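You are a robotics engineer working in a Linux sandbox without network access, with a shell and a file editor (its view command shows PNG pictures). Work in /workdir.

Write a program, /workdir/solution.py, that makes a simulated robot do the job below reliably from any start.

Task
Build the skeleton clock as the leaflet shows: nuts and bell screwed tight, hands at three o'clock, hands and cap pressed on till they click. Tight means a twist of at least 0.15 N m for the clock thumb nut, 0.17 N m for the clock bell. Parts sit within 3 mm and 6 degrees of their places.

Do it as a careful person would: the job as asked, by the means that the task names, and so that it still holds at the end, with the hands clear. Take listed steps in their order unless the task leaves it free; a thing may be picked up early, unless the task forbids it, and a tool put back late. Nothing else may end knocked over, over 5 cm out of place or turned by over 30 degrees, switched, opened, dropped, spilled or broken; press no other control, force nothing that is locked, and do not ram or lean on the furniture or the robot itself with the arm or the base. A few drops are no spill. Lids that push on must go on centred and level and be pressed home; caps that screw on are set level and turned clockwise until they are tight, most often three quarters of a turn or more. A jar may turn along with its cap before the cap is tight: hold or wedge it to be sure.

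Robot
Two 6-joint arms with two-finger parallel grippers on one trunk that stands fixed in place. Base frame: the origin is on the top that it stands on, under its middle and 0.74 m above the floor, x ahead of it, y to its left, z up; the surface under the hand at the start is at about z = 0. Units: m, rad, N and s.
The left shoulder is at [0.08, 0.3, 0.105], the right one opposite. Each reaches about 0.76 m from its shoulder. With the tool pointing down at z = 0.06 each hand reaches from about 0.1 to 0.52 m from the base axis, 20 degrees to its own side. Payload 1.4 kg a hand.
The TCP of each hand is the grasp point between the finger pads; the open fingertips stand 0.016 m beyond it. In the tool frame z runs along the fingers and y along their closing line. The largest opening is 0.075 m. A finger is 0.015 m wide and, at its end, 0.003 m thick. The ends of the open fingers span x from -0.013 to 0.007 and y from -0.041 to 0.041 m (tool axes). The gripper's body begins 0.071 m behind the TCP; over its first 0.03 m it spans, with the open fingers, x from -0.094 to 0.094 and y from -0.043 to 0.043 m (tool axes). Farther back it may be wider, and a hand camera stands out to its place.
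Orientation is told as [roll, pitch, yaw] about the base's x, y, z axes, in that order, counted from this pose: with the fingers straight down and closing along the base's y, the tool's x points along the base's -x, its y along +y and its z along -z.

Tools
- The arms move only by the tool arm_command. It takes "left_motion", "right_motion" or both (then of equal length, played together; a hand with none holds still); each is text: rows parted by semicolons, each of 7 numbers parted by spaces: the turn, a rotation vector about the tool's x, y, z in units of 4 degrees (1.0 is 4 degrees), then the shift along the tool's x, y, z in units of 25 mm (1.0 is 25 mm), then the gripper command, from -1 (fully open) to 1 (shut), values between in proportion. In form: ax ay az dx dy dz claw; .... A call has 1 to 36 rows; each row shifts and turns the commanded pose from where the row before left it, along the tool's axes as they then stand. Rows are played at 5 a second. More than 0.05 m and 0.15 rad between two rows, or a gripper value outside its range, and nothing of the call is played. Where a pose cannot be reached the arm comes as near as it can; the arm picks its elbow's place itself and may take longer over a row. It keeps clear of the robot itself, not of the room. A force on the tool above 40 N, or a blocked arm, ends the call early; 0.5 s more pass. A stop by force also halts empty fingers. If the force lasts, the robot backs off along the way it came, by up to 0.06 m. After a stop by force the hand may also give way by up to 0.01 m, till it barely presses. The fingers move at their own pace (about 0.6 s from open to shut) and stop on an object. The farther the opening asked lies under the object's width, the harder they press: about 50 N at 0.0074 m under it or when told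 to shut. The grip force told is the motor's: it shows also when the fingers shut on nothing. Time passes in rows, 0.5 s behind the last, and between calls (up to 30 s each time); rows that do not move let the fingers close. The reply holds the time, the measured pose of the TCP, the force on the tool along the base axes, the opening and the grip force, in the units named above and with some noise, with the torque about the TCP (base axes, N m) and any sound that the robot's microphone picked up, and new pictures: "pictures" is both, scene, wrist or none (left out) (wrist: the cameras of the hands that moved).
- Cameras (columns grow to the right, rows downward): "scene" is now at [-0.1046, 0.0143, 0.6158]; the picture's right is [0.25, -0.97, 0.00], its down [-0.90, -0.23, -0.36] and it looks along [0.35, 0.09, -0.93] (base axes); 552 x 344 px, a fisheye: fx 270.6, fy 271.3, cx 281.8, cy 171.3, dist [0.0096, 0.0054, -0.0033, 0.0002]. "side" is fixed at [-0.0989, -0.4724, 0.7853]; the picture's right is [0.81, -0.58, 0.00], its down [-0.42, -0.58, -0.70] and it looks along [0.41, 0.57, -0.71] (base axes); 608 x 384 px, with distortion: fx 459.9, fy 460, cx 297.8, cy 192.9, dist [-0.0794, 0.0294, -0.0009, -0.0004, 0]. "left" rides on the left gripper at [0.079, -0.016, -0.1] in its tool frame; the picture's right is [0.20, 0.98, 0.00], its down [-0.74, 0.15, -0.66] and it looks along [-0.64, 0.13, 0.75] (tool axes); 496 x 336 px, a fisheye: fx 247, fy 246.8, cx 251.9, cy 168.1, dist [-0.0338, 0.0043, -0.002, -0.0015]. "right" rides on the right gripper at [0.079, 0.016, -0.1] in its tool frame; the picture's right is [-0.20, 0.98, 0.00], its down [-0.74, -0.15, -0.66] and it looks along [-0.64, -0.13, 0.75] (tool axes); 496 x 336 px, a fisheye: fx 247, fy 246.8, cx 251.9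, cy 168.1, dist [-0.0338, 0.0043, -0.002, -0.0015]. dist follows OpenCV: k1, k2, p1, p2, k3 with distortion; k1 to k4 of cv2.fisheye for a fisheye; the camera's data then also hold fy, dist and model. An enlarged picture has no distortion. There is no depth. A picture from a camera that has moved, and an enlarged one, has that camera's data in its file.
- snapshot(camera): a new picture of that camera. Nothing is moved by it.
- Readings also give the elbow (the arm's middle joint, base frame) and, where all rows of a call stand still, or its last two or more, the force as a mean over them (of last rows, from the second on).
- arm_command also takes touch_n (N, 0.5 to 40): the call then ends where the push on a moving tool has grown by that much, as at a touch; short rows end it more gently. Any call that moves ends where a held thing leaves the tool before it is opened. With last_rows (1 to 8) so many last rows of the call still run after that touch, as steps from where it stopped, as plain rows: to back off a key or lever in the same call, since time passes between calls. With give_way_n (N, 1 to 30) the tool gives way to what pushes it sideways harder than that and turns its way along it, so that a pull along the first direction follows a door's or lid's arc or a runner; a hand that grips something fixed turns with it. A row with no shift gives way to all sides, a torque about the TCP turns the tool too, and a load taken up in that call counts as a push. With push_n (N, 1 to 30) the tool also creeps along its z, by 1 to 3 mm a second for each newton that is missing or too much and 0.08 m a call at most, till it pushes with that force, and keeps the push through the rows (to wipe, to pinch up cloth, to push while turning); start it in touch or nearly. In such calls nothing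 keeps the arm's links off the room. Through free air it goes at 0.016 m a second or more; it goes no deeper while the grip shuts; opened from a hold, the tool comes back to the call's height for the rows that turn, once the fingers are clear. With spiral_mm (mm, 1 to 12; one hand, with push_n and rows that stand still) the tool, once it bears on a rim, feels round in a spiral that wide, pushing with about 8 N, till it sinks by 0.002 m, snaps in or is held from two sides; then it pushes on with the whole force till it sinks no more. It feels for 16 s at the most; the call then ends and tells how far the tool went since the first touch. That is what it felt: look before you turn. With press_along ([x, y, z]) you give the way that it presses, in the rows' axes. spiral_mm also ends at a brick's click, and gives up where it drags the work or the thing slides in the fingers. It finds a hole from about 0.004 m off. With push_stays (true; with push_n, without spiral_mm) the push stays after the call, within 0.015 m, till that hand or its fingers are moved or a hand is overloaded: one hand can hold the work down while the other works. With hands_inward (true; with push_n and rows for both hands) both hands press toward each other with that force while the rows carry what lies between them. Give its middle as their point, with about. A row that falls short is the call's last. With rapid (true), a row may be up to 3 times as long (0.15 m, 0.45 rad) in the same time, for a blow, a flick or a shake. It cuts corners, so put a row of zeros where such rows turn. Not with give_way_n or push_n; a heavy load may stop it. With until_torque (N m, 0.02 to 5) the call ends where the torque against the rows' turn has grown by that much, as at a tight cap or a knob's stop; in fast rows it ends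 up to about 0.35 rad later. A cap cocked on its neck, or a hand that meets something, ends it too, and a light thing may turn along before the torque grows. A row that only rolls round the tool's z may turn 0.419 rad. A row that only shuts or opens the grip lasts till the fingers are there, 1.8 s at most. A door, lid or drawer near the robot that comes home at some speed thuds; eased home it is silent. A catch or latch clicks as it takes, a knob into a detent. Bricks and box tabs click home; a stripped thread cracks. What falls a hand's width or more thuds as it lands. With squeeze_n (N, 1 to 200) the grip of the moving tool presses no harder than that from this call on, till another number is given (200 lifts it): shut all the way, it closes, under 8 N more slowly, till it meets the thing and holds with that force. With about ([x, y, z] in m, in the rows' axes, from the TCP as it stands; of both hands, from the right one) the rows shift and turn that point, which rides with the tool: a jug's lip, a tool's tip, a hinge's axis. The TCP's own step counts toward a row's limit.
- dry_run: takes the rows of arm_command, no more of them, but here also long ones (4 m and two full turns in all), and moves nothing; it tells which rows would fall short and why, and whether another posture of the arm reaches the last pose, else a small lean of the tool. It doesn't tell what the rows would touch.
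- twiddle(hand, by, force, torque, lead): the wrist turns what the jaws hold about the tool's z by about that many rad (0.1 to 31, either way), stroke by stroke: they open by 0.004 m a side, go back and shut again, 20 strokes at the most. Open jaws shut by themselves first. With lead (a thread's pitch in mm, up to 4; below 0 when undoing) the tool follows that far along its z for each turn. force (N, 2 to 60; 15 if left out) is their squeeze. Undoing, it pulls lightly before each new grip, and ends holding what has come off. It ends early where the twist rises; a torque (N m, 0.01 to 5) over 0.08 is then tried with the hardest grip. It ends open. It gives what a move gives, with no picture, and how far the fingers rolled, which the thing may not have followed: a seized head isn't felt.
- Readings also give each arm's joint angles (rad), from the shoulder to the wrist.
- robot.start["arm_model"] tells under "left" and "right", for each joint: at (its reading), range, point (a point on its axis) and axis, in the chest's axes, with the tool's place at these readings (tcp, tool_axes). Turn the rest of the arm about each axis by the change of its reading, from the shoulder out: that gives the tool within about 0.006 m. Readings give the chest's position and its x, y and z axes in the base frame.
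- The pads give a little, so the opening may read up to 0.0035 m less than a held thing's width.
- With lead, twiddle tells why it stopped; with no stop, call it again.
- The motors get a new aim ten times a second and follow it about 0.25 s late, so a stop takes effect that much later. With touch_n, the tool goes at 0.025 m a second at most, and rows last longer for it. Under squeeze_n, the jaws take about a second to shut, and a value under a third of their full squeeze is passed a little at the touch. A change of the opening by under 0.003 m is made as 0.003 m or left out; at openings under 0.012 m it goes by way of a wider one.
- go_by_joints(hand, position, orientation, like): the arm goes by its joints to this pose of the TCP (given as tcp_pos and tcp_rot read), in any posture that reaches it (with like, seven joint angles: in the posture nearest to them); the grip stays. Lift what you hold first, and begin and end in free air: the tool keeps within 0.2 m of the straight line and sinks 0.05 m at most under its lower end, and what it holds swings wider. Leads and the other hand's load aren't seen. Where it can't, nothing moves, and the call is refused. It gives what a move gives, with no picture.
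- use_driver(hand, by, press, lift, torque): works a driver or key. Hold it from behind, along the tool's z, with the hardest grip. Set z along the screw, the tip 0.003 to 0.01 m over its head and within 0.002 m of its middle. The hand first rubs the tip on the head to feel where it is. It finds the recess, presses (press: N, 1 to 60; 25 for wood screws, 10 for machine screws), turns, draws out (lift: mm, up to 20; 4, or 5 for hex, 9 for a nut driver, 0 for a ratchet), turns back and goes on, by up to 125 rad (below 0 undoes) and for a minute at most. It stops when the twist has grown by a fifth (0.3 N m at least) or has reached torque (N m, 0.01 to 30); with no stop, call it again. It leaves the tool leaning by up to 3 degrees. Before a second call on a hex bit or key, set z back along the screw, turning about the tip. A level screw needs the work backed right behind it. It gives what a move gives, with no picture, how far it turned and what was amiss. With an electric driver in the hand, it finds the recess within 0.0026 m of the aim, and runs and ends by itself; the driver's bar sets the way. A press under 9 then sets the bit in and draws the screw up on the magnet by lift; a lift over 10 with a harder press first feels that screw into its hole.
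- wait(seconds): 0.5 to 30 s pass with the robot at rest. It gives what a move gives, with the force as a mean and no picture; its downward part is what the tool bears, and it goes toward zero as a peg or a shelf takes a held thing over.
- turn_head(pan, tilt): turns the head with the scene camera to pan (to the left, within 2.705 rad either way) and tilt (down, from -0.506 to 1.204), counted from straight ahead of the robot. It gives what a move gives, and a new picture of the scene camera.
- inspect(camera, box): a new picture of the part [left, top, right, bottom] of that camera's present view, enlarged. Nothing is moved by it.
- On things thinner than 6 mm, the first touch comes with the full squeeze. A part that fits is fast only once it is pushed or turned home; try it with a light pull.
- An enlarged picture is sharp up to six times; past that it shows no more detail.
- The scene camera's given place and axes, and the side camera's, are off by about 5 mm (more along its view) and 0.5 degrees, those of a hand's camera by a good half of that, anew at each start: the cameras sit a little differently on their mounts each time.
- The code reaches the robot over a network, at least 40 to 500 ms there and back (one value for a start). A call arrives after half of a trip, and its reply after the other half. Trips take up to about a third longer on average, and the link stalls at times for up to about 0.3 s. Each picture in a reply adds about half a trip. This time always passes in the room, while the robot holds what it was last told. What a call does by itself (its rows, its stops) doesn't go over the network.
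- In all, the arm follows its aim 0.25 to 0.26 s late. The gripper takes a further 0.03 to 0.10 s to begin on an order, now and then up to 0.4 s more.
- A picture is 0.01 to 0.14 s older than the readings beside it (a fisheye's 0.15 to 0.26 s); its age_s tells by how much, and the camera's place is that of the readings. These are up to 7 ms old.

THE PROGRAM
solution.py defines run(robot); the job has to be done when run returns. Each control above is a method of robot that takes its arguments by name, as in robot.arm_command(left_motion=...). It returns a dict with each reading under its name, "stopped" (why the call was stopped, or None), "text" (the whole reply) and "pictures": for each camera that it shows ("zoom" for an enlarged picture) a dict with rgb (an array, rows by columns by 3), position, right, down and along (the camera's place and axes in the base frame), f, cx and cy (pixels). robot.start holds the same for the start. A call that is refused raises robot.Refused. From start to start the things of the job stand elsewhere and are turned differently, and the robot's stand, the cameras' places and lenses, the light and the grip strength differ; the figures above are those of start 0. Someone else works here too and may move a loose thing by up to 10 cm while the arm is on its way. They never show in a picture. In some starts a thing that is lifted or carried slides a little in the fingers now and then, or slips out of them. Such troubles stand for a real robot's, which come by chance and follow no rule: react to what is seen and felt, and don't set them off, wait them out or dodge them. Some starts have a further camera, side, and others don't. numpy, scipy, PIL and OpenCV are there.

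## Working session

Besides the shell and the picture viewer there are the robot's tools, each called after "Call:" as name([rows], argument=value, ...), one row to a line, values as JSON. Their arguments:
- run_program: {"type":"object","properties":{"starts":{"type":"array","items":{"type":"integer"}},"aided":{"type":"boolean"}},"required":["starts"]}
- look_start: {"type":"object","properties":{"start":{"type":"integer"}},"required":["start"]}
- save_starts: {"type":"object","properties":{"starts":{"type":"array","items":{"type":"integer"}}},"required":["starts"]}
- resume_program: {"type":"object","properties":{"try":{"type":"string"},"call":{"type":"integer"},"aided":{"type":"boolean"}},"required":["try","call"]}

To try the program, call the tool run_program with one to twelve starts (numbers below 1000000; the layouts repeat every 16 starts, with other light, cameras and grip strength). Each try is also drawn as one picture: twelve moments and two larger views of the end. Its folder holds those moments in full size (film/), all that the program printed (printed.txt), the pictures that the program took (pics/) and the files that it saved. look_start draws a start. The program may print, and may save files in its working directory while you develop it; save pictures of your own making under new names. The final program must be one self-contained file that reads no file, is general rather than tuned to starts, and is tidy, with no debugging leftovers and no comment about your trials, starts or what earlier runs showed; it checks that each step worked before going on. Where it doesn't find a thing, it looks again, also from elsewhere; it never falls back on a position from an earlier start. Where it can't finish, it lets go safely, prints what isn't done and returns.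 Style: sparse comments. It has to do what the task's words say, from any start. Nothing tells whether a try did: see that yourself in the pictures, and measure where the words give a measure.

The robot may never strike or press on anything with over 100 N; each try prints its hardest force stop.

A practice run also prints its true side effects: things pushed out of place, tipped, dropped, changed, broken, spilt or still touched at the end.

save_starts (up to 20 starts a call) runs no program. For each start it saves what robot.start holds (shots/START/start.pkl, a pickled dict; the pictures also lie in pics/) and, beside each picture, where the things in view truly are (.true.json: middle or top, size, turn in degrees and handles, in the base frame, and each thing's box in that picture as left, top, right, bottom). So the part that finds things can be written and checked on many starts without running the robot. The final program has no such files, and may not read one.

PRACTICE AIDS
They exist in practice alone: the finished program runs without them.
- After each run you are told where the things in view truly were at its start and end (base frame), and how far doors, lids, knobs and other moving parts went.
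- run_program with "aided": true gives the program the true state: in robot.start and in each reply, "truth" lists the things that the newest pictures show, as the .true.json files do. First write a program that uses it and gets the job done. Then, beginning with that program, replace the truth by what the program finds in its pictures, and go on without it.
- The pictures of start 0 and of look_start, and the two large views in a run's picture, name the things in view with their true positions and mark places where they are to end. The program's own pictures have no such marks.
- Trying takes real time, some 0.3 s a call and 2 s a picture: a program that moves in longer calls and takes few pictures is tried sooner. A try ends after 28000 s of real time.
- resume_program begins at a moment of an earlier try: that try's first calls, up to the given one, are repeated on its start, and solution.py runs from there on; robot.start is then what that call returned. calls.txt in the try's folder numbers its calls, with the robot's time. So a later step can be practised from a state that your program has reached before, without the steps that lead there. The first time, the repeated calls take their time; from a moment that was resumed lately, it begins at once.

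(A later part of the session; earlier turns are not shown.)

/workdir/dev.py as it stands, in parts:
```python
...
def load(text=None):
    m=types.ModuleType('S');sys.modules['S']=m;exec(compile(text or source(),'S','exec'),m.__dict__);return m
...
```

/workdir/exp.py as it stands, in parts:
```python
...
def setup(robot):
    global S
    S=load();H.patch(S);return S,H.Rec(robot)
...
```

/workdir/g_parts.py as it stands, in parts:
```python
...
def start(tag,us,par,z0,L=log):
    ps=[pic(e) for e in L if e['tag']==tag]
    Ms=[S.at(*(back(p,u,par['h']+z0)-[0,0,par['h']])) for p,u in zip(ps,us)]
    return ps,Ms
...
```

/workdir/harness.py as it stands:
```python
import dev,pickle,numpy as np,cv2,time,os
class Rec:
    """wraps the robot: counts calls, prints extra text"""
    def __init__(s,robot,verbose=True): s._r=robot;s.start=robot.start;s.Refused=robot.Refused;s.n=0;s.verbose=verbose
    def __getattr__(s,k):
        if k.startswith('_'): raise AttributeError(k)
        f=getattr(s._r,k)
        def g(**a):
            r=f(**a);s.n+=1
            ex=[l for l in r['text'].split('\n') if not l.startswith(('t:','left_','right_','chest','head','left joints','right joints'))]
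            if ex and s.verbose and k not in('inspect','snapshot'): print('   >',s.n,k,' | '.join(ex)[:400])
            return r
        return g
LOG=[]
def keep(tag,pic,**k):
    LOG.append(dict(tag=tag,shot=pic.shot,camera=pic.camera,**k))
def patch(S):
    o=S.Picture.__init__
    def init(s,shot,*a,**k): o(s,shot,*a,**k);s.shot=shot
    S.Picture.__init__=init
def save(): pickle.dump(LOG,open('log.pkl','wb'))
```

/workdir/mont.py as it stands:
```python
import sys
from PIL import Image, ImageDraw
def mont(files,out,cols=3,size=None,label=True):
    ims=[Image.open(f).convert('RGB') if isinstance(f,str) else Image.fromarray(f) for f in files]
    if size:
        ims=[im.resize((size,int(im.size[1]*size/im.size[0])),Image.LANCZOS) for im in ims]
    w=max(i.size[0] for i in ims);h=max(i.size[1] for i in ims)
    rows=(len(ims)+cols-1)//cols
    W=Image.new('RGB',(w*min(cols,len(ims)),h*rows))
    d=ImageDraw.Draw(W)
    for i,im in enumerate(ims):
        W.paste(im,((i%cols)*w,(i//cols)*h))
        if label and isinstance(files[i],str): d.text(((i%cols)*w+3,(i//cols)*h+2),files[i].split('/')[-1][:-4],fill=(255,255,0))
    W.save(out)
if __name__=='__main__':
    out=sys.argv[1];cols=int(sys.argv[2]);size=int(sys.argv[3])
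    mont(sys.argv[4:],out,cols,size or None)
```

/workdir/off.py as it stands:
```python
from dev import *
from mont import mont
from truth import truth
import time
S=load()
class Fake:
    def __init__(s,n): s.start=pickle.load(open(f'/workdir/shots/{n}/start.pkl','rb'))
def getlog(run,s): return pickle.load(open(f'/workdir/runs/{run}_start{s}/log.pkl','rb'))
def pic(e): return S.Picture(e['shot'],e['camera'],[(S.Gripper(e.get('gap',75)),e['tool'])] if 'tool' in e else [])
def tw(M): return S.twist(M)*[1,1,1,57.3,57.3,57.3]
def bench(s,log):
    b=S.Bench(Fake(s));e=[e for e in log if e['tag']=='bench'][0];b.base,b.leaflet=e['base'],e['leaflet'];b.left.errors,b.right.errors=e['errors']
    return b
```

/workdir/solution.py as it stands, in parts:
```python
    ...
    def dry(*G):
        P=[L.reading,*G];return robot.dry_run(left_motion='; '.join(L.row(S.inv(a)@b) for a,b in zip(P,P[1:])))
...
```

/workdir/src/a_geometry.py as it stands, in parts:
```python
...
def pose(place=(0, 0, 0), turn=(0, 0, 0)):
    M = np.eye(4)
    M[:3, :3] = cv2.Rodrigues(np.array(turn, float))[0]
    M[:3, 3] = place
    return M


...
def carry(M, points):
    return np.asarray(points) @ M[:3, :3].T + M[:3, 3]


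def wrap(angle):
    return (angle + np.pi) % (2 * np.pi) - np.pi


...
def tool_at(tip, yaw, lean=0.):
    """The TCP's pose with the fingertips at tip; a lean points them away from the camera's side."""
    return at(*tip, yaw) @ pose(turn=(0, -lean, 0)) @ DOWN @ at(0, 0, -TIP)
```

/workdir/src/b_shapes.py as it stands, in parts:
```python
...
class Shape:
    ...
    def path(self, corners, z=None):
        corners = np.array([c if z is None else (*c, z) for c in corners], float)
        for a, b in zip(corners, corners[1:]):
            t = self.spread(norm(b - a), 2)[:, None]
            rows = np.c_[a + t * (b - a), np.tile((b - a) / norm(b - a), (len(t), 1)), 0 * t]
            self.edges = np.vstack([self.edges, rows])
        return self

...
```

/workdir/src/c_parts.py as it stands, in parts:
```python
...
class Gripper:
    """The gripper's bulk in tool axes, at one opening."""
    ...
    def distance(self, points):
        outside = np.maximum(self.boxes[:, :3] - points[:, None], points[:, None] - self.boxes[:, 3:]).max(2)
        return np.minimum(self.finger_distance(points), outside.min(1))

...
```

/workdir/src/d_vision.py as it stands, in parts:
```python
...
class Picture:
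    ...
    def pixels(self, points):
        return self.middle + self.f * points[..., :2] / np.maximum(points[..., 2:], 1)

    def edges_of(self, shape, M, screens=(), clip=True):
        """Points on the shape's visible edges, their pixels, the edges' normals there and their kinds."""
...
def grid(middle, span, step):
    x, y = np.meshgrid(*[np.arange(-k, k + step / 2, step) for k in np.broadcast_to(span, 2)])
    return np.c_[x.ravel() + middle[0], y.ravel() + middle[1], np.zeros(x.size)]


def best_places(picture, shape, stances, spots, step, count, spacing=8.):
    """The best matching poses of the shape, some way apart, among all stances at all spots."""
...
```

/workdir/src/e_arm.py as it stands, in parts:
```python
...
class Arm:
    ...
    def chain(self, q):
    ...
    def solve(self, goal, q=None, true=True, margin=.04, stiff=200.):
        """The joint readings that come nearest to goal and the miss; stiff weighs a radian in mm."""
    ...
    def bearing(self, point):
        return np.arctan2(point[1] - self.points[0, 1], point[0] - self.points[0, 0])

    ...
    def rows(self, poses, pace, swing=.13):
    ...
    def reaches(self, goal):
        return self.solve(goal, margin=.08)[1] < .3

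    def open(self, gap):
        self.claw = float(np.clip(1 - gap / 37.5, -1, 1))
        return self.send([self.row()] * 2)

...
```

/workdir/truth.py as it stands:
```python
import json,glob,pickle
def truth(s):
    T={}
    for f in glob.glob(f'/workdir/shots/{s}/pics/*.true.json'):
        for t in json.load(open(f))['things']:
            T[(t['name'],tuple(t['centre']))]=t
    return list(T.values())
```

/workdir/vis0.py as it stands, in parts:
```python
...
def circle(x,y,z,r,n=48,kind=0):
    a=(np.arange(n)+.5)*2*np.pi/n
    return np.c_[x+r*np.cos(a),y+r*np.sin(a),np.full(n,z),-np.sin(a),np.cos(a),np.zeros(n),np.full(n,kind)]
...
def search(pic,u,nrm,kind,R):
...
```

```bash
cd /workdir; cat > t1.py <<'E'
from off import *
import re
A=S.Arm(Fake(0),'left')
D=pickle.load(open('runs/016_start0/dry.pkl','rb'))
import collections
print(collections.Counter(re.sub(r'[\d.]+','#',t) for G,t in D))
for G,t in D:
    p=S.carry(G,(0,0,16))
    if p[1]>150 and abs(G[2,2])>.9:
        m=re.search(r'short by (\S+) m and (\S+) rad(.*)\)',t)
        print(p[:2].round(),'turn %.1f lean %.1f'%(S.wrap(np.arctan2(-G[0,1],G[1,1])-A.bearing(p)),-np.arcsin(G[2,0])),A.solve(G)[0],m and (m[1],m[2],m[3][:30]))
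print(A.points,A.axes,A.zero)
E
python3 t1.py
```

```text
Counter({"left hand would fall short: row # (row #: the arm would meet the robot's body; short by # m and # rad; no clear posture reaches the last pose from here)": 59, 'every row is in reach': 28, "left hand would fall short: row # (row #: the arm would meet the robot's body; short by # m and # rad; no clear posture reaches the last pose from here; it does with the tool turned by [-#, #, #] rad about the base axes)": 20, "left hand would fall short: row # (row #: the arm would meet the robot's body; short by # m and # rad; no clear posture reaches the last pose from here; it does with the tool turned by [-#, #, -#] rad about the base axes)": 11, "left hand would fall short: row # (row #: the arm would meet the robot's body; short by # m and # rad; no clear posture reaches the last pose from here; it does with the tool turned by [#, #, #] rad about the base axes)": 8, "left hand would fall short: row # (row #: the arm would meet the robot's body; short by # m and # rad; no clear posture reaches the last pose from here; it does with the tool turned by [-#, -#, #] rad about the base axes)": 8, "left hand would fall short: row # (row #: the arm would meet the robot's body; short by # m and # rad; no clear posture reaches the last pose from here; it does with the tool turned by [#, #, -#] rad about the base axes)": 6, 'left hand would fall short: row # (row #: joint # at its end (# is at the shoulder); short by # m and # rad; no clear posture reaches the last pose from here)': 4, 'left hand would fall short: row # (row #: joint # at its end (# is at the shoulder); short by # m and # rad; no clear posture reaches the last pose from here; it does with the tool turned by [-#, #, #] rad about the base axes)': 3, "left hand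 would fall short: row # (row #: the arm would meet the robot's body; short by # m and # rad; another posture of the arm reaches the last pose)": 2, "left hand would fall short: row # (row #: the arm would meet the robot's body; short by # m and # rad; no clear posture reaches the last pose from here; it does with the tool turned by [-#, -#, -#] rad about the base axes)": 2, 'left hand would fall short: row # (row #: joint # at its end (# is at the shoulder); short by # m and # rad; no clear posture reaches the last pose from here; it does with the tool turned by [#, #, #] rad about the base axes)': 1, "left hand would fall short: row # (row #: the arm would meet the robot's body; short by # m and # rad; no clear posture reaches the last pose from here; it does with the tool turned by [#, -#, #] rad about the base axes)": 1})
[138. 287.] turn -1.8 lean -0.3 [ 1.19 -0.5   2.71  1.14  1.78 -0.76] ('0.055', '0.384', '; no clear posture reaches the')
[138. 287.] turn -1.2 lean -0.3 [ 0.83 -0.3   2.61  1.09  1.72 -0.52] ('0.027', '0.14', '; no clear posture reaches the')
[138. 287.] turn -0.6 lean -0.3 [ 0.5  -0.19  2.53  1.09  1.65 -0.26] ('0.057', '0.175', '; no clear posture reaches the')
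[138. 287.] turn -0.0 lean -0.3 [ 0.17 -0.15  2.5   1.09  1.57 -0.  ] ('0.053', '0.07', '; no clear posture reaches the')
[138. 287.] turn 0.6 lean -0.3 [-0.16 -0.19  2.53  1.09  1.49  0.26] None
[138. 287.] turn 1.2 lean -0.3 [-0.5  -0.3   2.61  1.09  1.42  0.51] ('0.019', '0.07', '; no clear posture reaches the')
[138. 287.] turn 1.8 lean -0.3 [-0.85 -0.5   2.71  1.14  1.36  0.76] ('0.051', '0.314', '; no clear posture reaches the')
[138. 287.] turn -1.8 lean -0.0 [ 0.72 -0.8   2.72  1.22  1.57 -1.25] ('0.055', '0.384', '; no clear posture reaches the')
[138. 287.] turn -1.2 lean -0.0 [ 0.57 -0.67  2.69  1.12  1.57 -0.79] ('0.045', '0.227', '; no clear posture reaches the')
[138. 287.] turn -0.6 lean -0.0 [ 0.38 -0.58  2.66  1.07  1.57 -0.39] ('0.081', '0.209', '; no clear posture reaches the')
[138. 287.] turn -0.0 lean -0.0 [ 0.17 -0.56  2.64  1.05  1.57 -0.  ] ('0.086', '0.052', '; no clear posture reaches the')
[138. 287.] turn 0.6 lean -0.0 [-0.05 -0.58  2.66  1.07  1.57  0.39] ('0.012', '0.017', '; no clear posture reaches the')
[138. 287.] turn 1.2 lean -0.0 [-0.24 -0.67  2.69  1.12  1.57  0.79] ('0.041', '0.157', '; no clear posture reaches the')
[138. 287.] turn 1.8 lean -0.0 [-0.39 -0.8   2.72  1.22  1.57  1.25] ('0.056', '0.332', '; no clear posture reaches the')
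[138. 287.] turn -1.8 lean 0.3 [ 0.03 -0.74  2.69  1.31  1.29 -1.96] ('0.053', '0.384', '; no clear posture reaches the')
[138. 287.] turn -1.2 lean 0.3 [ 0.02 -0.87  2.72  1.22  1.28 -1.34] ('0.057', '0.279', '; no clear posture reaches the')
[138. 287.] turn -0.6 lean 0.3 [ 0.07 -0.98  2.75  1.14  1.38 -0.67] ('0.097', '0.279', '; no clear posture reaches the')
[138. 287.] turn -0.0 lean 0.3 [ 0.17 -1.03  2.76  1.11  1.57 -0.  ] ('0.11', '0.122', '; no clear posture reaches the')
[138. 287.] turn 0.6 lean 0.3 [ 0.26 -0.98  2.75  1.14  1.76  0.67] ('0.055', '0.105', '; no clear posture reaches the')
[138. 287.] turn 1.2 lean 0.3 [ 0.31 -0.87  2.72  1.22  1.86  1.34] ('0.055', '0.209', '; no clear posture reaches the')
[138. 287.] turn 1.8 lean 0.3 [ 0.31 -0.74  2.69  1.31  1.85  1.96] ('0.056', '0.332', '; no clear posture reaches the')
[147. 193.] turn -1.8 lean -0.3 [ 1.56 -0.33  2.62  0.98  1.84 -1.11] ('0.041', '0.384', '; no clear posture reaches the')
[147. 193.] turn -1.2 lean -0.3 [ 1.37 -0.09  2.45  1.01  1.77 -0.7 ] ('0.009', '0.07', '; no clear posture reaches the')
[147. 193.] turn -0.6 lean -0.3 [ 1.13  0.04  2.33  1.06  1.67 -0.34] None
[147. 193.] turn -0.0 lean -0.3 [ 0.89  0.08  2.28  1.08  1.57 -0.  ] None
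[147. 193.] turn 0.6 lean -0.3 [0.64 0.04 2.33 1.06 1.47 0.34] None
[147. 193.] turn 1.2 lean -0.3 [ 0.41 -0.09  2.45  1.01  1.37  0.7 ] None
[147. 193.] turn 1.8 lean -0.3 [ 0.21 -0.33  2.62  0.98  1.3   1.11] None
[147. 193.] turn -1.8 lean -0.0 [ 1.21 -0.49  2.62  1.02  1.57 -1.48] ('0.024', '0.244', '; no clear posture reaches the')
[147. 193.] turn -1.2 lean -0.0 [ 1.15 -0.37  2.55  0.96  1.57 -0.94] ('0.006', '0.052', '; no clear posture reaches the')
[147. 193.] turn -0.6 lean -0.0 [ 1.03 -0.29  2.5   0.93  1.57 -0.46] ('0.021', '0.105', '; no clear posture reaches the')
[147. 193.] turn -0.0 lean -0.0 [ 0.89 -0.27  2.48  0.93  1.57 -0.  ] ('0.061', '0.192', '; no clear posture reaches the')
[147. 193.] turn 0.6 lean -0.0 [ 0.75 -0.29  2.5   0.93  1.57  0.46] None
[147. 193.] turn 1.2 lean -0.0 [ 0.63 -0.37  2.55  0.96  1.57  0.94] None
[147. 193.] turn 1.8 lean -0.0 [ 0.57 -0.49  2.62  1.02  1.57  1.48] ('0.006', '0.017', '; no clear posture reaches the')
[147. 193.] turn -1.8 lean 0.3 [ 0.81 -0.43  2.57  1.1   1.29 -1.9 ] ('0.006', '0.052', '; no clear posture reaches the')
[147. 193.] turn -1.2 lean 0.3 [ 0.81 -0.54  2.62  0.98  1.28 -1.27] ('0.004', '0.035', '; no clear posture reaches the')
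[147. 193.] turn -0.6 lean 0.3 [ 0.84 -0.63  2.66  0.87  1.39 -0.63] ('0.037', '0.192', '; no clear posture reaches the')
[147. 193.] turn -0.0 lean 0.3 [ 0.89 -0.66  2.68  0.83  1.57 -0.  ] ('0.094', '0.297', '; no clear posture reaches the')
[147. 193.] turn 0.6 lean 0.3 [ 0.94 -0.63  2.66  0.87  1.75  0.63] None
[147. 193.] turn 1.2 lean 0.3 [ 0.97 -0.54  2.62  0.98  1.86  1.27] None
[147. 193.] turn 1.8 lean 0.3 [ 0.97 -0.43  2.57  1.1   1.86  1.9 ] ('0.015', '0.052', '; no clear posture reaches the')
[112. 400.] turn -1.8 lean -0.3 [-0.29 -0.41  2.67  1.05  1.82 -0.98] ('0.04', '0.105', '; no clear posture reaches the')
[112. 400.] turn -1.2 lean -0.3 [-0.55 -0.18  2.52  1.04  1.75 -0.63] None
[112. 400.] turn -0.6 lean -0.3 [-0.81 -0.05  2.42  1.06  1.67 -0.31] ('0.058', '0.105', '; no clear posture reaches the')
[112. 400.] turn -0.0 lean -0.3 [-1.09 -0.01  2.38  1.07  1.57 -0.  ] ('0.025', '0.087', '; no clear posture reaches the')
[112. 400.] turn 0.6 lean -0.3 [-1.37 -0.05  2.42  1.06  1.48  0.31] ('0.037', '0.192', '; no clear posture reaches the')
[112. 400.] turn 1.2 lean -0.3 [-1.64 -0.18  2.52  1.04  1.39  0.63] ('0.052', '0.367', '; no clear posture reaches the')
[112. 400.] turn 1.8 lean -0.3 [-1.89 -0.41  2.67  1.05  1.32  0.98] ('0.076', '0.681', '; no clear posture reaches the')
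[112. 400.] turn -1.8 lean -0.0 [-0.7  -0.62  2.67  1.09  1.57 -1.4 ] ('0.057', '0.122', '; no clear posture reaches the')
[112. 400.] turn -1.2 lean -0.0 [-0.78 -0.49  2.62  1.02  1.57 -0.89] ('0.025', '0.017', '; no clear posture reaches the')
[112. 400.] turn -0.6 lean -0.0 [-0.92 -0.41  2.57  0.98  1.57 -0.43] ('0.105', '0.157', '; no clear posture reaches the')
[112. 400.] turn -0.0 lean -0.0 [-1.09 -0.39  2.56  0.97  1.57 -0.  ] ('0.06', '0.209', '; no clear posture reaches the')
[112. 400.] turn 0.6 lean -0.0 [-1.26 -0.41  2.57  0.98  1.57  0.43] ('0.044', '0.227', '; no clear posture reaches the')
[112. 400.] turn 1.2 lean -0.0 [-1.4  -0.49  2.62  1.02  1.57  0.89] ('0.048', '0.332', '; no clear posture reaches the')
[112. 400.] turn 1.8 lean -0.0 [-1.49 -0.62  2.67  1.09  1.57  1.4 ] ('0.059', '0.541', '; no clear posture reaches the')
[112. 400.] turn -1.8 lean 0.3 [-1.19 -0.56  2.63  1.18  1.29 -1.91] ('0.069', '0.157', '; no clear posture reaches the')
[112. 400.] turn -1.2 lean 0.3 [-1.19 -0.68  2.67  1.06  1.28 -1.29] ('0.122', '0.122', '; no clear posture reaches the')
[112. 400.] turn -0.6 lean 0.3 [-1.16 -0.77  2.71  0.97  1.39 -0.64] ('0.132', '0.227', '; no clear posture reaches the')
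[112. 400.] turn -0.0 lean 0.3 [-1.09 -0.81  2.72  0.93  1.57 -0.  ] ('0.082', '0.297', '; no clear posture reaches the')
[112. 400.] turn 0.6 lean 0.3 [-1.03 -0.77  2.71  0.97  1.75  0.64] ('0.047', '0.244', '; no clear posture reaches the')
[112. 400.] turn 1.2 lean 0.3 [-0.99 -0.68  2.67  1.06  1.86  1.29] ('0.057', '0.419', '; no clear posture reaches the')
[112. 400.] turn 1.8 lean 0.3 [-0.99 -0.56  2.63  1.18  1.85  1.91] ('0.045', '0.419', '; no clear posture reaches the')
[[ 59.9 300.1  64. ]
 [ 79.9 300.  104.9]
 [189.6 299.5 345.1]
 [441.5 298.3 357.3]
 [481.5 298.2 283.6]
 [442.2 298.1 248. ]] [[ 0.    0.   -1.  ]
 [ 0.    1.    0.  ]
 [ 0.    1.    0.  ]
 [ 0.    1.    0.  ]
 [ 1.   -0.    0.01]
 [-0.01  0.01  1.  ]] [0.   0.43 1.33 1.37 1.56 0.01]
```

```bash
cd /workdir; cat > solution.py <<'E'
import sys; sys.path.insert(0,'/workdir')
from exp import *
def run(robot):
    S,_=setup(robot);rng=np.random.default_rng(int(1e4*robot.start['left_tcp_pos'][2]));out=[]
    for side,k in(('left',1),('right',-1)):
      L=S.Arm(robot,side);n=0
      while n<(330 if k>0 else 130):
        z=rng.choice([4,34,60,90,130]);turn=rng.uniform(-2,2);lean=rng.uniform(-.7,.6)
        if n%3: 
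            be=rng.uniform(-1.3,1.8)*k;p=S.carry(S.at(60,300*k,z,be),(rng.uniform(70,210),0,0));o=S.carry(S.at(60,300*k,60,be+.2*k),(270,0,0))
        else:
            p=S.carry(S.at(0,0,z,k*rng.uniform(-.5,1.6)),(rng.uniform(60,150),0,0));be=L.bearing(p);o=p+[110,40*k,0];o[2]=60
        G=S.tool_at(p,be+turn,lean)
        if not L.reaches(G): continue
        P=[L.reading,S.tool_at((330,300*k,60),0,.1),S.tool_at(o,be+turn*.5,lean*.5),S.tool_at((o+p)/2,be+turn,lean),G]
        t=robot.dry_run(**{side+'_motion':'; '.join(L.row(S.inv(a)@b) for a,b in zip(P,P[1:]))})['text'];out.append((side,G,t));n+=1
    pickle.dump(out,open('dry.pkl','wb'))
E
```

```text
(no output)
```

Call:
run_program(starts=[0,3])

```text
start 0: the program ran to its end; ended at 201 s after 460 calls; force stops 0; side effects: none; picture: runs/017_start0/film.png
truly, at the start (base frame, m): spring barrel middle [0.433, 0.533, 0.008], turned -98.0 degrees; large brass wheel middle [0.451, 0.261, 0.017], turned -78.0 degrees; copper wheel middle [0.313, 0.51, 0.019], turned 5.0 degrees; steel escape wheel middle [0.487, 0.342, 0.021], turned 39.0 degrees; blue anchor middle [0.357, 0.374, 0.031], turned -57.0 degrees; clock pillar middle [0.568, 0.379, 0.022], turned -91.0 degrees; clock pillar middle [0.123, 0.189, 0.022], turned -168.0 degrees; clock pillar middle [0.301, 0.44, 0.032], turned 16.0 degrees; clock pillar middle [0.325, 0.243, 0.022], turned 53.0 degrees; front plate middle [0.399, -0.049, 0.014], turned -88.0 degrees; enamel clock face middle [0.44, -0.238, 0.015], turned -83.0 degrees; clock thumb nut middle [0.234, -0.008, 0.007], turned -46.0 degrees; clock thumb nut middle [0.255, -0.058, 0.007], turned -97.0 degrees; clock thumb nut middle [0.149, -0.14, 0.007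], turned 91.0 degrees; clock thumb nut middle [0.196, -0.174, 0.007], turned 27.0 degrees; short hour hand middle [0.217, -0.106, 0.005], turned -90.0 degrees
truly, at the end (base frame, m): spring barrel middle [0.433, 0.533, 0.008], turned -98.0 degrees; large brass wheel middle [0.451, 0.261, 0.017], turned -78.0 degrees; copper wheel middle [0.313, 0.51, 0.019], turned 5.0 degrees; steel escape wheel middle [0.487, 0.342, 0.021], turned 39.0 degrees; blue anchor middle [0.357, 0.374, 0.031], turned -57.0 degrees; clock pillar middle [0.568, 0.379, 0.022], turned -91.0 degrees; clock pillar middle [0.123, 0.189, 0.022], turned -168.0 degrees; clock pillar middle [0.301, 0.44, 0.032], turned 16.0 degrees; clock pillar middle [0.325, 0.243, 0.022], turned 53.0 degrees; front plate middle [0.399, -0.049, 0.014], turned -88.0 degrees; enamel clock face middle [0.44, -0.238, 0.015], turned -83.0 degrees; clock thumb nut middle [0.234, -0.008, 0.007], turned -46.0 degrees; clock thumb nut middle [0.255, -0.058, 0.007], turned -97.0 degrees; clock thumb nut middle [0.149, -0.14, 0.007], turned 91.0 degrees; clock thumb nut middle [0.196, -0.174, 0.007], turned 27.0 degrees; short hour hand middle [0.217, -0.106, 0.005], turned -90.0 degrees

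start 3: the program ran to its end; ended at 122 s after 460 calls; force stops 0; side effects: none; picture: runs/017_start3/film.png
truly, at the start (base frame, m): spring barrel middle [0.363, 0.442, 0.018], turned 140.0 degrees; large brass wheel middle [0.446, 0.336, 0.027], turned -58.0 degrees; copper wheel middle [0.158, 0.318, 0.019], turned 79.0 degrees; steel escape wheel middle [0.178, 0.513, 0.021], turned -100.0 degrees; blue anchor middle [0.118, 0.182, 0.021], turned 65.0 degrees; clock pillar middle [0.252, 0.34, 0.032], turned -96.0 degrees; clock pillar middle [0.439, 0.254, 0.022], turned -130.0 degrees; clock pillar middle [0.343, 0.35, 0.032], turned -69.0 degrees; clock pillar middle [0.343, 0.27, 0.008], turned 0.0 degrees; front plate middle [0.356, -0.048, 0.014], turned -94.0 degrees; enamel clock face middle [0.431, -0.261, 0.01], turned -172.0 degrees; clock thumb nut middle [0.22, -0.031, 0.007], turned 130.0 degrees; clock thumb nut middle [0.057, 0.079, 0.007], turned 124.0 degrees; clock thumb nut middle [0.228, -0.196, 0.007], turned -115.0 degrees; clock thumb nut middle [0.116, -0.159, 0.007], turned -32.0 degrees; short hour hand middle [0.212, -0.08, 0.005], turned 12.0 degrees
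truly, at the end (base frame, m): spring barrel middle [0.363, 0.442, 0.018], turned 140.0 degrees; large brass wheel middle [0.446, 0.336, 0.027], turned -58.0 degrees; copper wheel middle [0.158, 0.318, 0.019], turned 79.0 degrees; steel escape wheel middle [0.178, 0.513, 0.021], turned -100.0 degrees; blue anchor middle [0.118, 0.182, 0.021], turned 65.0 degrees; clock pillar middle [0.252, 0.34, 0.032], turned -96.0 degrees; clock pillar middle [0.439, 0.254, 0.022], turned -130.0 degrees; clock pillar middle [0.343, 0.35, 0.032], turned -69.0 degrees; clock pillar middle [0.343, 0.27, 0.008], turned 0.0 degrees; front plate middle [0.356, -0.048, 0.014], turned -94.0 degrees; enamel clock face middle [0.431, -0.261, 0.01], turned -172.0 degrees; clock thumb nut middle [0.22, -0.031, 0.007], turned 130.0 degrees; clock thumb nut middle [0.057, 0.079, 0.007], turned 124.0 degrees; clock thumb nut middle [0.228, -0.196, 0.007], turned -115.0 degrees; clock thumb nut middle [0.116, -0.159, 0.007], turned -32.0 degrees; short hour hand middle [0.212, -0.08, 0.005], turned 12.0 degrees
```

```bash
cd /workdir; cat > t1.py <<'E'
from off import *
from scipy.optimize import minimize
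import re
D=[];
for s in(0,3):
    arms={k:S.Arm(Fake(s),k) for k in('left','right')}
    for side,G,t in pickle.load(open(f'runs/017_start{s}/dry.pkl','rb')):
        if 'short' in t and ('body' not in t or 'no clear posture' not in t): continue
        A=arms[side];M,pts,_=A.chain(A.solve(G)[0]);D.append((G,pts,1 if side=='left' else -1,'short' not in t))
G=np.array([d[0] for d in D]);P=np.array([d[1] for d in D]);K=np.array([d[2] for d in D]);Y=np.array([d[3] for d in D]);print(len(Y),Y.mean())
def seg(p,a,b):
    d=b-a;t=np.clip(((p-a)*d).sum(-1)/(d*d).sum(-1),0,1);return np.linalg.norm(p-a-t[...,None]*d,axis=-1)
x0=np.array([85,-16,-105,30, 40,-16,-120,20, -45,0,-80,50, -44,0,-170,40, 0,0,-30,40, 40,110, 40, 25,.3, 50,20.])
def room(x,full=False):
    sp=x[:20].reshape(5,4);c=np.einsum('nij,nkj->nki',G[:,:3,:3],sp[None,:,:3]*np.stack([K*0+1,K,K*0+1],1)[:,None])+G[:,None,:3,3]
    o=P[:,0]*[1,1,0];r=np.stack([seg(c,o[:,None],(o+[0,0,x[21]])[:,None])-x[20],seg(c,P[:,1:2],P[:,2:3])-x[22],seg(c,np.array([0,0,50.]),np.array([-450*x[24],0,500]))-x[23],np.linalg.norm(c-[0,0,x[26]],axis=-1)-x[25]],-1)-sp[:,3,None]
    return r if full else r.min((1,2))
def loss(x): return np.logaddexp(0,-np.where(Y,1,-1)*room(x)/3).clip(0,6).sum()+(((x-x0)/np.where(abs(x0)<1,np.where(x0==.3,.1,15),15))**2).sum()*.5
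best=None
for i in range(4):
    r=minimize(loss,x0+(i>0)*np.random.randn(len(x0))*6*(x0!=.3),method='Powell',options=dict(maxiter=12))
    if best is None or r.fun<best.fun: best=r
x=best.x;print(best.fun);print(x[:20].reshape(5,4),x[20:]);m=room(x)
for lo,hi in((-99,-15),(-15,-8),(-8,-4),(-4,0),(0,4),(4,8),(8,15),(15,999)): k=(m>lo)&(m<=hi);print(lo,hi,k.sum(),Y[k].mean().round(2))
f=room(x,True).reshape(len(Y),-1);print(np.bincount(f.argmin(1)[~Y],minlength=20).reshape(5,4))
E
python3 t1.py
```

```text
898 0.6904231625835189
145.61619893880663
[[  85.57  -18.27 -120.97   21.17]
 [  43.82    2.09 -117.55   23.16]
 [ -30.66  -22.94  -57.63   59.3 ]
 [ -57.59   30.34 -163.45   57.14]
 [  -1.08   39.54  -58.13   34.3 ]] [ 44.12 110.16  39.33  25.39   0.37  58.66  12.24]
-99 -15 168 0.0
-15 -8 49 0.06
-8 -4 16 0.25
-4 0 38 0.45
0 4 38 0.53
4 8 37 0.86
8 15 58 0.93
15 999 494 0.99
[[ 5 72 16  0]
 [ 3  7  4  0]
 [ 3 34 36 29]
 [ 0  0 18  0]
 [ 2 48  1  0]]
```

```bash
cd /workdir; cat >> t1.py <<'E'
print('boxes')
g=S.Gripper(45);F=[]
for Gi,p in zip(G,P):
    o=p[0]*[1,1,0];L=lambda a,b,n:np.linspace(a,b,n)
    F.append([g.distance(S.carry(S.inv(Gi),q)).min() for q in(L(o,o+[0,0,110],8),L(p[1],p[2],18),L([0,0,50],[-100,0,350],20),np.array([[0,0,20.]]))])
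F=np.array(F)
def l2(r): return np.logaddexp(0,-np.where(Y,1,-1)*(F-r).min(1)/4).clip(0,6).sum()
r=minimize(l2,[30,30,20,45],method='Powell').x;print(r);m=(F-r).min(1)
for lo,hi in((-99,-15),(-15,-8),(-8,-4),(-4,0),(0,4),(4,8),(8,15),(15,25),(25,999)): k=(m>lo)&(m<=hi);print(lo,hi,k.sum(),Y[k].mean().round(2))
E
sed -i 's/for i in range(4):/for i in range(1):/' t1.py; python3 t1.py | sed -n '/boxes/,$p'
```

```text
boxes
[48.48 15.49 15.85 51.1 ]
-99 -15 136 0.04
-15 -8 54 0.11
-8 -4 38 0.32
-4 0 40 0.38
0 4 49 0.51
4 8 42 0.69
8 15 83 0.93
15 25 110 0.96
25 999 346 0.99
```

```bash
cd /workdir
cat > f1.py <<'E'
from off import *
NAMES={'spring barrel':'barrel','large brass wheel':'brass wheel','copper wheel':'copper wheel','steel escape wheel':'escape wheel','blue anchor':'anchor','clock pillar':'pillar','front plate':'front plate','enamel clock face':'dial','clock thumb nut':'thumb nut','short hour hand':'hour hand'}
RUNS=[('014',s) for s in(0,7,12,14)]+[('015',s) for s in(18,19,21,24,25,26,29)]
PARTS=[S.BARREL,S.BRASS,S.COPPER,S.ESCAPE,S.ANCHOR,S.PILLAR,S.NUT,S.BELL,S.DIAL,S.HOUR,S.MINUTE,S.CAP]
def T(s): return [(NAMES[t['name']],np.array(t['centre'])*1000,t) for t in truth(s%16) if t['name'] in NAMES]
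if __name__=='__main__':
  out=[]
  for run,s in RUNS[:6]:
    log=getlog(run,s);tr=T(s);t0=time.time()
    for i,e in enumerate(log):
        if e['tag']!='tile': continue
        p=pic(e);spots=S.grid(e['spot'],80,2.5);spots=spots[S.norm(spots[:,:2]-e['spot'][:2],axis=1)<80]
        for part in PARTS:
            n={'anchor':12,'hour hand':16,'minute hand':24}.get(part.name,1)
            for sc,M in S.best_places(p,part.shape,[S.at(0,0,4,a) for a in np.arange(n)*2*np.pi/n],spots,2.5,2,20):
                if sc<.12: continue
                f=S.Fit(part.shape,M,[p],(4,4,6,.03,.03,.15 if part.keyed else 1e-4),2)
                d=min([S.norm(c[:2]-f.pose[:2,3]) for nme,c,_ in tr if nme==part.name],default=999)
                out.append((run,s,i,part.name,sc,f.score,f.count,d,f.pose))
    print(s,time.time()-t0)
  pickle.dump(out,open('f1.pkl','wb'))
  for part in PARTS:
    o=[x for x in out if x[3]==part.name]
    print(part.name);print('  true',' '.join('%.2f/%.2f'%x[4:6] for x in sorted(o,key=lambda x:-x[5]) if x[7]<25)[:330]);print('  false',' '.join('%.2f/%.2f'%x[4:6] for x in sorted(o,key=lambda x:-x[5]) if x[7]>=25)[:160])
E
OMP_NUM_THREADS=1 python3 f1.py
```

```text
0 39.78441548347473
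7 31.62966299057007
12 31.258249282836914
14 34.52409338951111
18 37.87001061439514
19 34.08338761329651
barrel
  true 0.49/0.77 0.50/0.76 0.50/0.76 0.50/0.75 0.51/0.70 0.52/0.68 0.45/0.66 0.44/0.65 0.35/0.57 0.27/0.36 0.31/0.29 0.24/0.27 0.19/0.23 0.17/0.21 0.22/0.18 0.19/0.17
  false 0.37/0.70 0.34/0.68 0.31/0.64 0.29/0.62 0.29/0.60 0.48/0.58 0.40/0.56 0.31/0.54 0.37/0.52 0.36/0.50 0.27/0.49 0.39/0.44 0.34/0.44 0.24/0.43 0.26/0.43 0.16/0.42 
brass wheel
  true 0.33/0.87 0.41/0.87 0.44/0.83 0.44/0.83 0.39/0.80 0.41/0.78 0.44/0.76 0.40/0.74 0.37/0.73 0.34/0.72 0.31/0.65 0.19/0.32 0.17/0.31 0.18/0.25
  false 0.39/0.85 0.37/0.79 0.41/0.71 0.38/0.71 0.33/0.69 0.40/0.67 0.43/0.65 0.18/0.64 0.33/0.63 0.23/0.63 0.34/0.62 0.40/0.58 0.24/0.58 0.28/0.57 0.37/0.57 0.37/0.55 
copper wheel
  true 0.45/0.86 0.41/0.86 0.38/0.83 0.41/0.81 0.36/0.78 0.36/0.70 0.30/0.63 0.15/0.55 0.21/0.36 0.25/0.32 0.17/0.27 0.32/0.26 0.15/0.26 0.27/0.25 0.15/0.25 0.18/0.21
  false 0.20/0.68 0.24/0.65 0.29/0.61 0.21/0.60 0.23/0.60 0.33/0.59 0.18/0.57 0.30/0.52 0.20/0.50 0.28/0.48 0.22/0.48 0.31/0.47 0.23/0.46 0.37/0.46 0.30/0.46 0.30/0.46 
escape wheel
  true 0.33/0.89 0.32/0.87 0.21/0.82 0.27/0.81 0.25/0.79 0.24/0.79 0.25/0.77 0.30/0.74 0.28/0.74 0.29/0.71 0.17/0.39 0.18/0.35 0.19/0.22
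  false 0.21/0.52 0.24/0.48 0.19/0.48 0.20/0.48 0.26/0.47 0.20/0.47 0.22/0.47 0.17/0.46 0.18/0.46 0.23/0.45 0.23/0.45 0.23/0.44 0.16/0.44 0.16/0.43 0.26/0.42 0.18/0.42 
anchor
  true 0.49/0.84 0.38/0.78 0.51/0.76 0.41/0.75 0.28/0.70 0.40/0.68 0.29/0.48 0.28/0.41 0.27/0.35 0.31/0.31 0.22/0.28 0.25/0.27 0.17/0.26 0.26/0.25
  false 0.20/0.81 0.18/0.73 0.20/0.67 0.31/0.56 0.33/0.51 0.27/0.51 0.31/0.51 0.26/0.50 0.31/0.50 0.30/0.49 0.24/0.49 0.36/0.48 0.34/0.48 0.30/0.48 0.31/0.48 0.26/0.47 
pillar
  true 0.48/0.90 0.58/0.87 0.42/0.85 0.54/0.85 0.39/0.85 0.60/0.85 0.53/0.84 0.40/0.84 0.51/0.84 0.55/0.83 0.42/0.83 0.33/0.82 0.52/0.82 0.51/0.82 0.50/0.82 0.53/0.82 0.40/0.82 0.50/0.81 0.52/0.81 0.54/0.81 0.37/0.81 0.37/0.80 0.50/0.79 0.51/0.79 0.39/0.78 0.43/0.78 0.49/0.78 0.49/0.77 0.59/0.77 0.43/0.77 0.58/0.76 0.50/0.73 0.53/0.73 
  false 0.19/0.96 0.15/0.46 0.23/0.45 0.48/0.45 0.28/0.45 0.25/0.45 0.27/0.45 0.18/0.45 0.21/0.44 0.24/0.44 0.22/0.44 0.26/0.44 0.16/0.44 0.23/0.44 0.27/0.43 0.18/0.43 
thumb nut
  true 0.62/0.91 0.63/0.91 0.64/0.90 0.58/0.89 0.54/0.88 0.61/0.87 0.67/0.87 0.54/0.86 0.56/0.86 0.68/0.85 0.48/0.85 0.55/0.83 0.50/0.83 0.56/0.82 0.64/0.81 0.59/0.80 0.59/0.80 0.50/0.80 0.62/0.80 0.57/0.80 0.65/0.77 0.65/0.72 0.48/0.71 0.59/0.71 0.51/0.70 0.60/0.70 0.50/0.68 0.53/0.67 0.58/0.66 0.46/0.65 0.63/0.63 0.50/0.63 0.59/0.63 
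  false 0.42/0.85 0.54/0.84 0.54/0.79 0.51/0.77 0.52/0.76 0.57/0.74 0.48/0.74 0.55/0.73 0.52/0.73 0.50/0.70 0.51/0.70 0.48/0.69 0.52/0.69 0.41/0.68 0.41/0.68 0.50/0.67 
bell
  true 
  false 0.14/0.93 0.37/0.75 0.42/0.75 0.47/0.74 0.49/0.73 0.39/0.72 0.41/0.70 0.39/0.70 0.41/0.68 0.36/0.67 0.44/0.65 0.41/0.63 0.41/0.57 0.31/0.54 0.17/0.47 0.34/0.46 
dial
  true 0.44/0.93 0.42/0.93 0.23/0.69 0.23/0.67 0.40/0.52 0.38/0.49 0.39/0.47 0.43/0.42 0.40/0.39 0.29/0.37 0.14/0.22 0.15/0.20 0.13/0.18 0.13/0.15
  false 0.14/0.31 0.19/0.28 0.16/0.28 0.20/0.27 0.16/0.27 0.17/0.27 0.15/0.26 0.18/0.26 0.18/0.26 0.19/0.25 0.12/0.25 0.13/0.25 0.13/0.25 0.14/0.25 0.14/0.24 0.15/0.24 
hour hand
  true 0.42/0.91 0.43/0.87 0.38/0.87 0.46/0.87 0.52/0.86 0.39/0.86 0.52/0.86 0.46/0.86 0.38/0.79 0.38/0.71 0.20/0.36
  false 0.20/0.86 0.40/0.73 0.46/0.72 0.38/0.71 0.49/0.69 0.41/0.67 0.41/0.66 0.29/0.65 0.31/0.63 0.32/0.59 0.43/0.58 0.27/0.57 0.25/0.56 0.33/0.56 0.33/0.56 0.30/0.56 
minute hand
  true 
  false 0.27/0.92 0.57/0.90 0.50/0.90 0.45/0.88 0.49/0.86 0.54/0.85 0.62/0.81 0.38/0.75 0.33/0.63 0.34/0.61 0.33/0.60 0.35/0.59 0.31/0.59 0.38/0.59 0.37/0.58 0.38/0.58 
cap
  true 
  false 0.58/0.95 0.62/0.92 0.27/0.91 0.27/0.90 0.60/0.89 0.53/0.88 0.54/0.86 0.66/0.84 0.54/0.84 0.53/0.84 0.60/0.84 0.52/0.83 0.49/0.83 0.54/0.80 0.48/0.80 0.49/0.80 
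```

```bash
cd /workdir; cat > f2.py <<'E'
from f1 import *
def crop(p,part,M,txt,n=110,show=True):
    c=S.carry(M,(0,0,part.height/2));X=S.carry(S.inv(p.camera),c);u=p.pixels(X);k=n/(2.6*max(part.radius,part.height/2,14)*p.f/X[2])
    A=np.array([[k,0,n/2-k*u[0]],[0,k,n/2-k*u[1]]]);im=cv2.warpAffine(p.image,A,(n,n)).clip(0,255).astype(np.uint8)
    if show:
      for q in p.edges_of(part.shape,M)[1][::2]@A[:,:2].T+A[:,2]: cv2.circle(im,(int(q[0]),int(q[1])),0,(0,255,0),-1)
    cv2.putText(im,txt,(1,9),0,.33,(255,255,0));return im
if __name__=='__main__':
  out=pickle.load(open('f1.pkl','rb'));logs={(r,s):getlog(r,s) for r,s in RUNS[:6]};rows=[]
  for part in PARTS:
    o=[x for x in sorted(out,key=lambda x:-x[5]) if x[3]==part.name and x[7]>=25][:12]
    rows.append(np.hstack([crop(pic(logs[x[:2]][x[2]]),part,x[8],'%.2f %d d%d z%d'%(x[5],x[6],x[7],x[8][2,3])) for x in o]))
  mont([np.vstack(rows)],'v/a.png',1)
E
python3 f2.py
```

```text
(no output)
```

View /workdir/v/a.png

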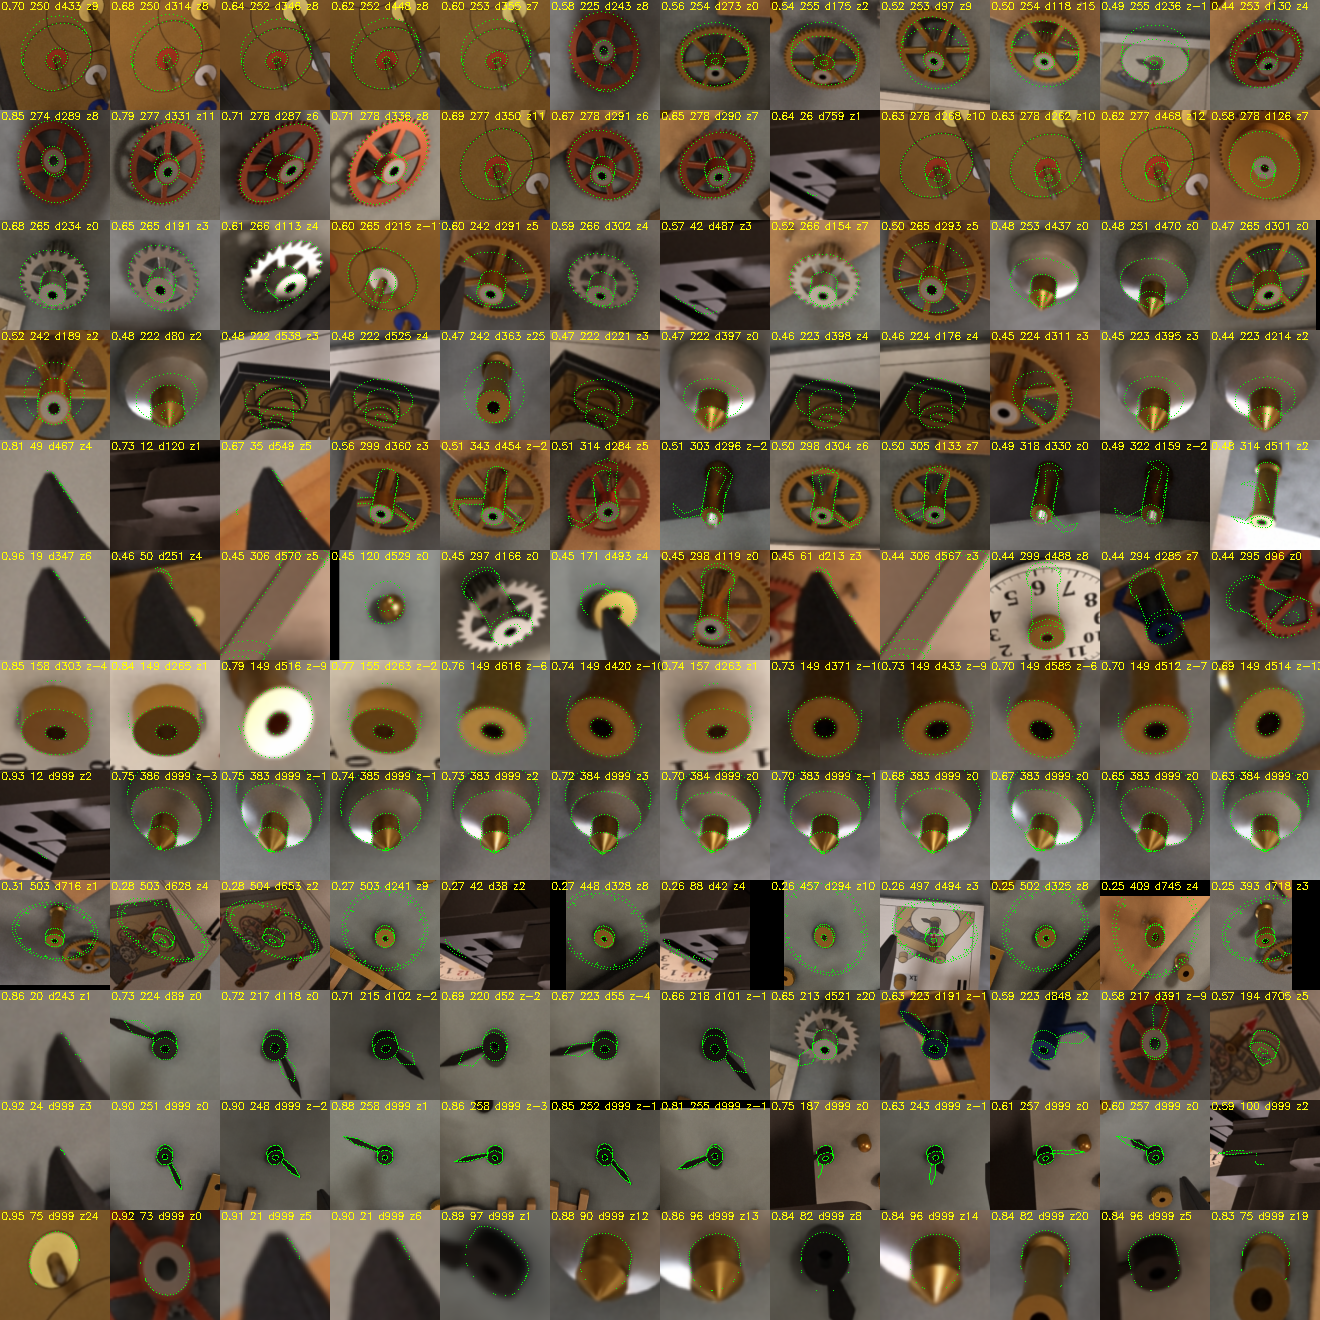

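```bash
cd /workdir; cat > f3.py <<'E'
from f2 import *
out=pickle.load(open('f1.pkl','rb'));logs={(r,s):getlog(r,s) for r,s in RUNS[:6]};ims=[]
for x in sorted(out,key=lambda x:-x[5]):
    if x[3]=='cap' and x[8][1,3]<100 and x[6]>60 and min(S.norm(c[:2]-x[8][:2,3]) for _,c,_ in T(x[1]))>45:
        p=pic(logs[x[:2]][x[2]]);col=cv2.getRectSubPix(p.image,(9,9),tuple(p.pixels(S.carry(S.inv(p.camera)@x[8],(0,0,7))))).mean((0,1))
        if col[0]>1.4*col[2]:
            d=p.camera[:3,3]-x[8][:3,3];ims.append(crop(p,S.CAP,x[8],'%d %.2f z%d a%d'%(x[1],x[5],x[8][2,3],np.degrees(np.arccos(d[2]/S.norm(d)))),160,False))
L=pickle.load(open('runs/011_start0/log.pkl','rb'));print([e['tag'] for e in L])
mont(ims[:16]+[cv2.resize(e['shot']['rgb'][148:348,148:348],(160,160)) for e in L if 'cap' in e['tag']],'v/a.png',8)
E
python3 f3.py; ls runs/006_start0/ runs/011_start0/ | head -30
```

```text
['base', 'base', 'base', 'base', 'base', 'base', 'base', 'base', 'fingleft', 'fingleft', 'fingleft', 'fingleft', 'fingright', 'fingright', 'fingright', 'fingright', 'bell', 'bell', 'bell', 'bell', 'cap', 'cap', 'cap', 'dial', 'dial', 'dial', 'dial']
runs/006_start0/:
calls.txt
film
film.png
log.pkl
pics
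printed.txt
solution.py

runs/011_start0/:
cal.pkl
calls.txt
film
film.png
log.pkl
pics
printed.txt
solution.py
```

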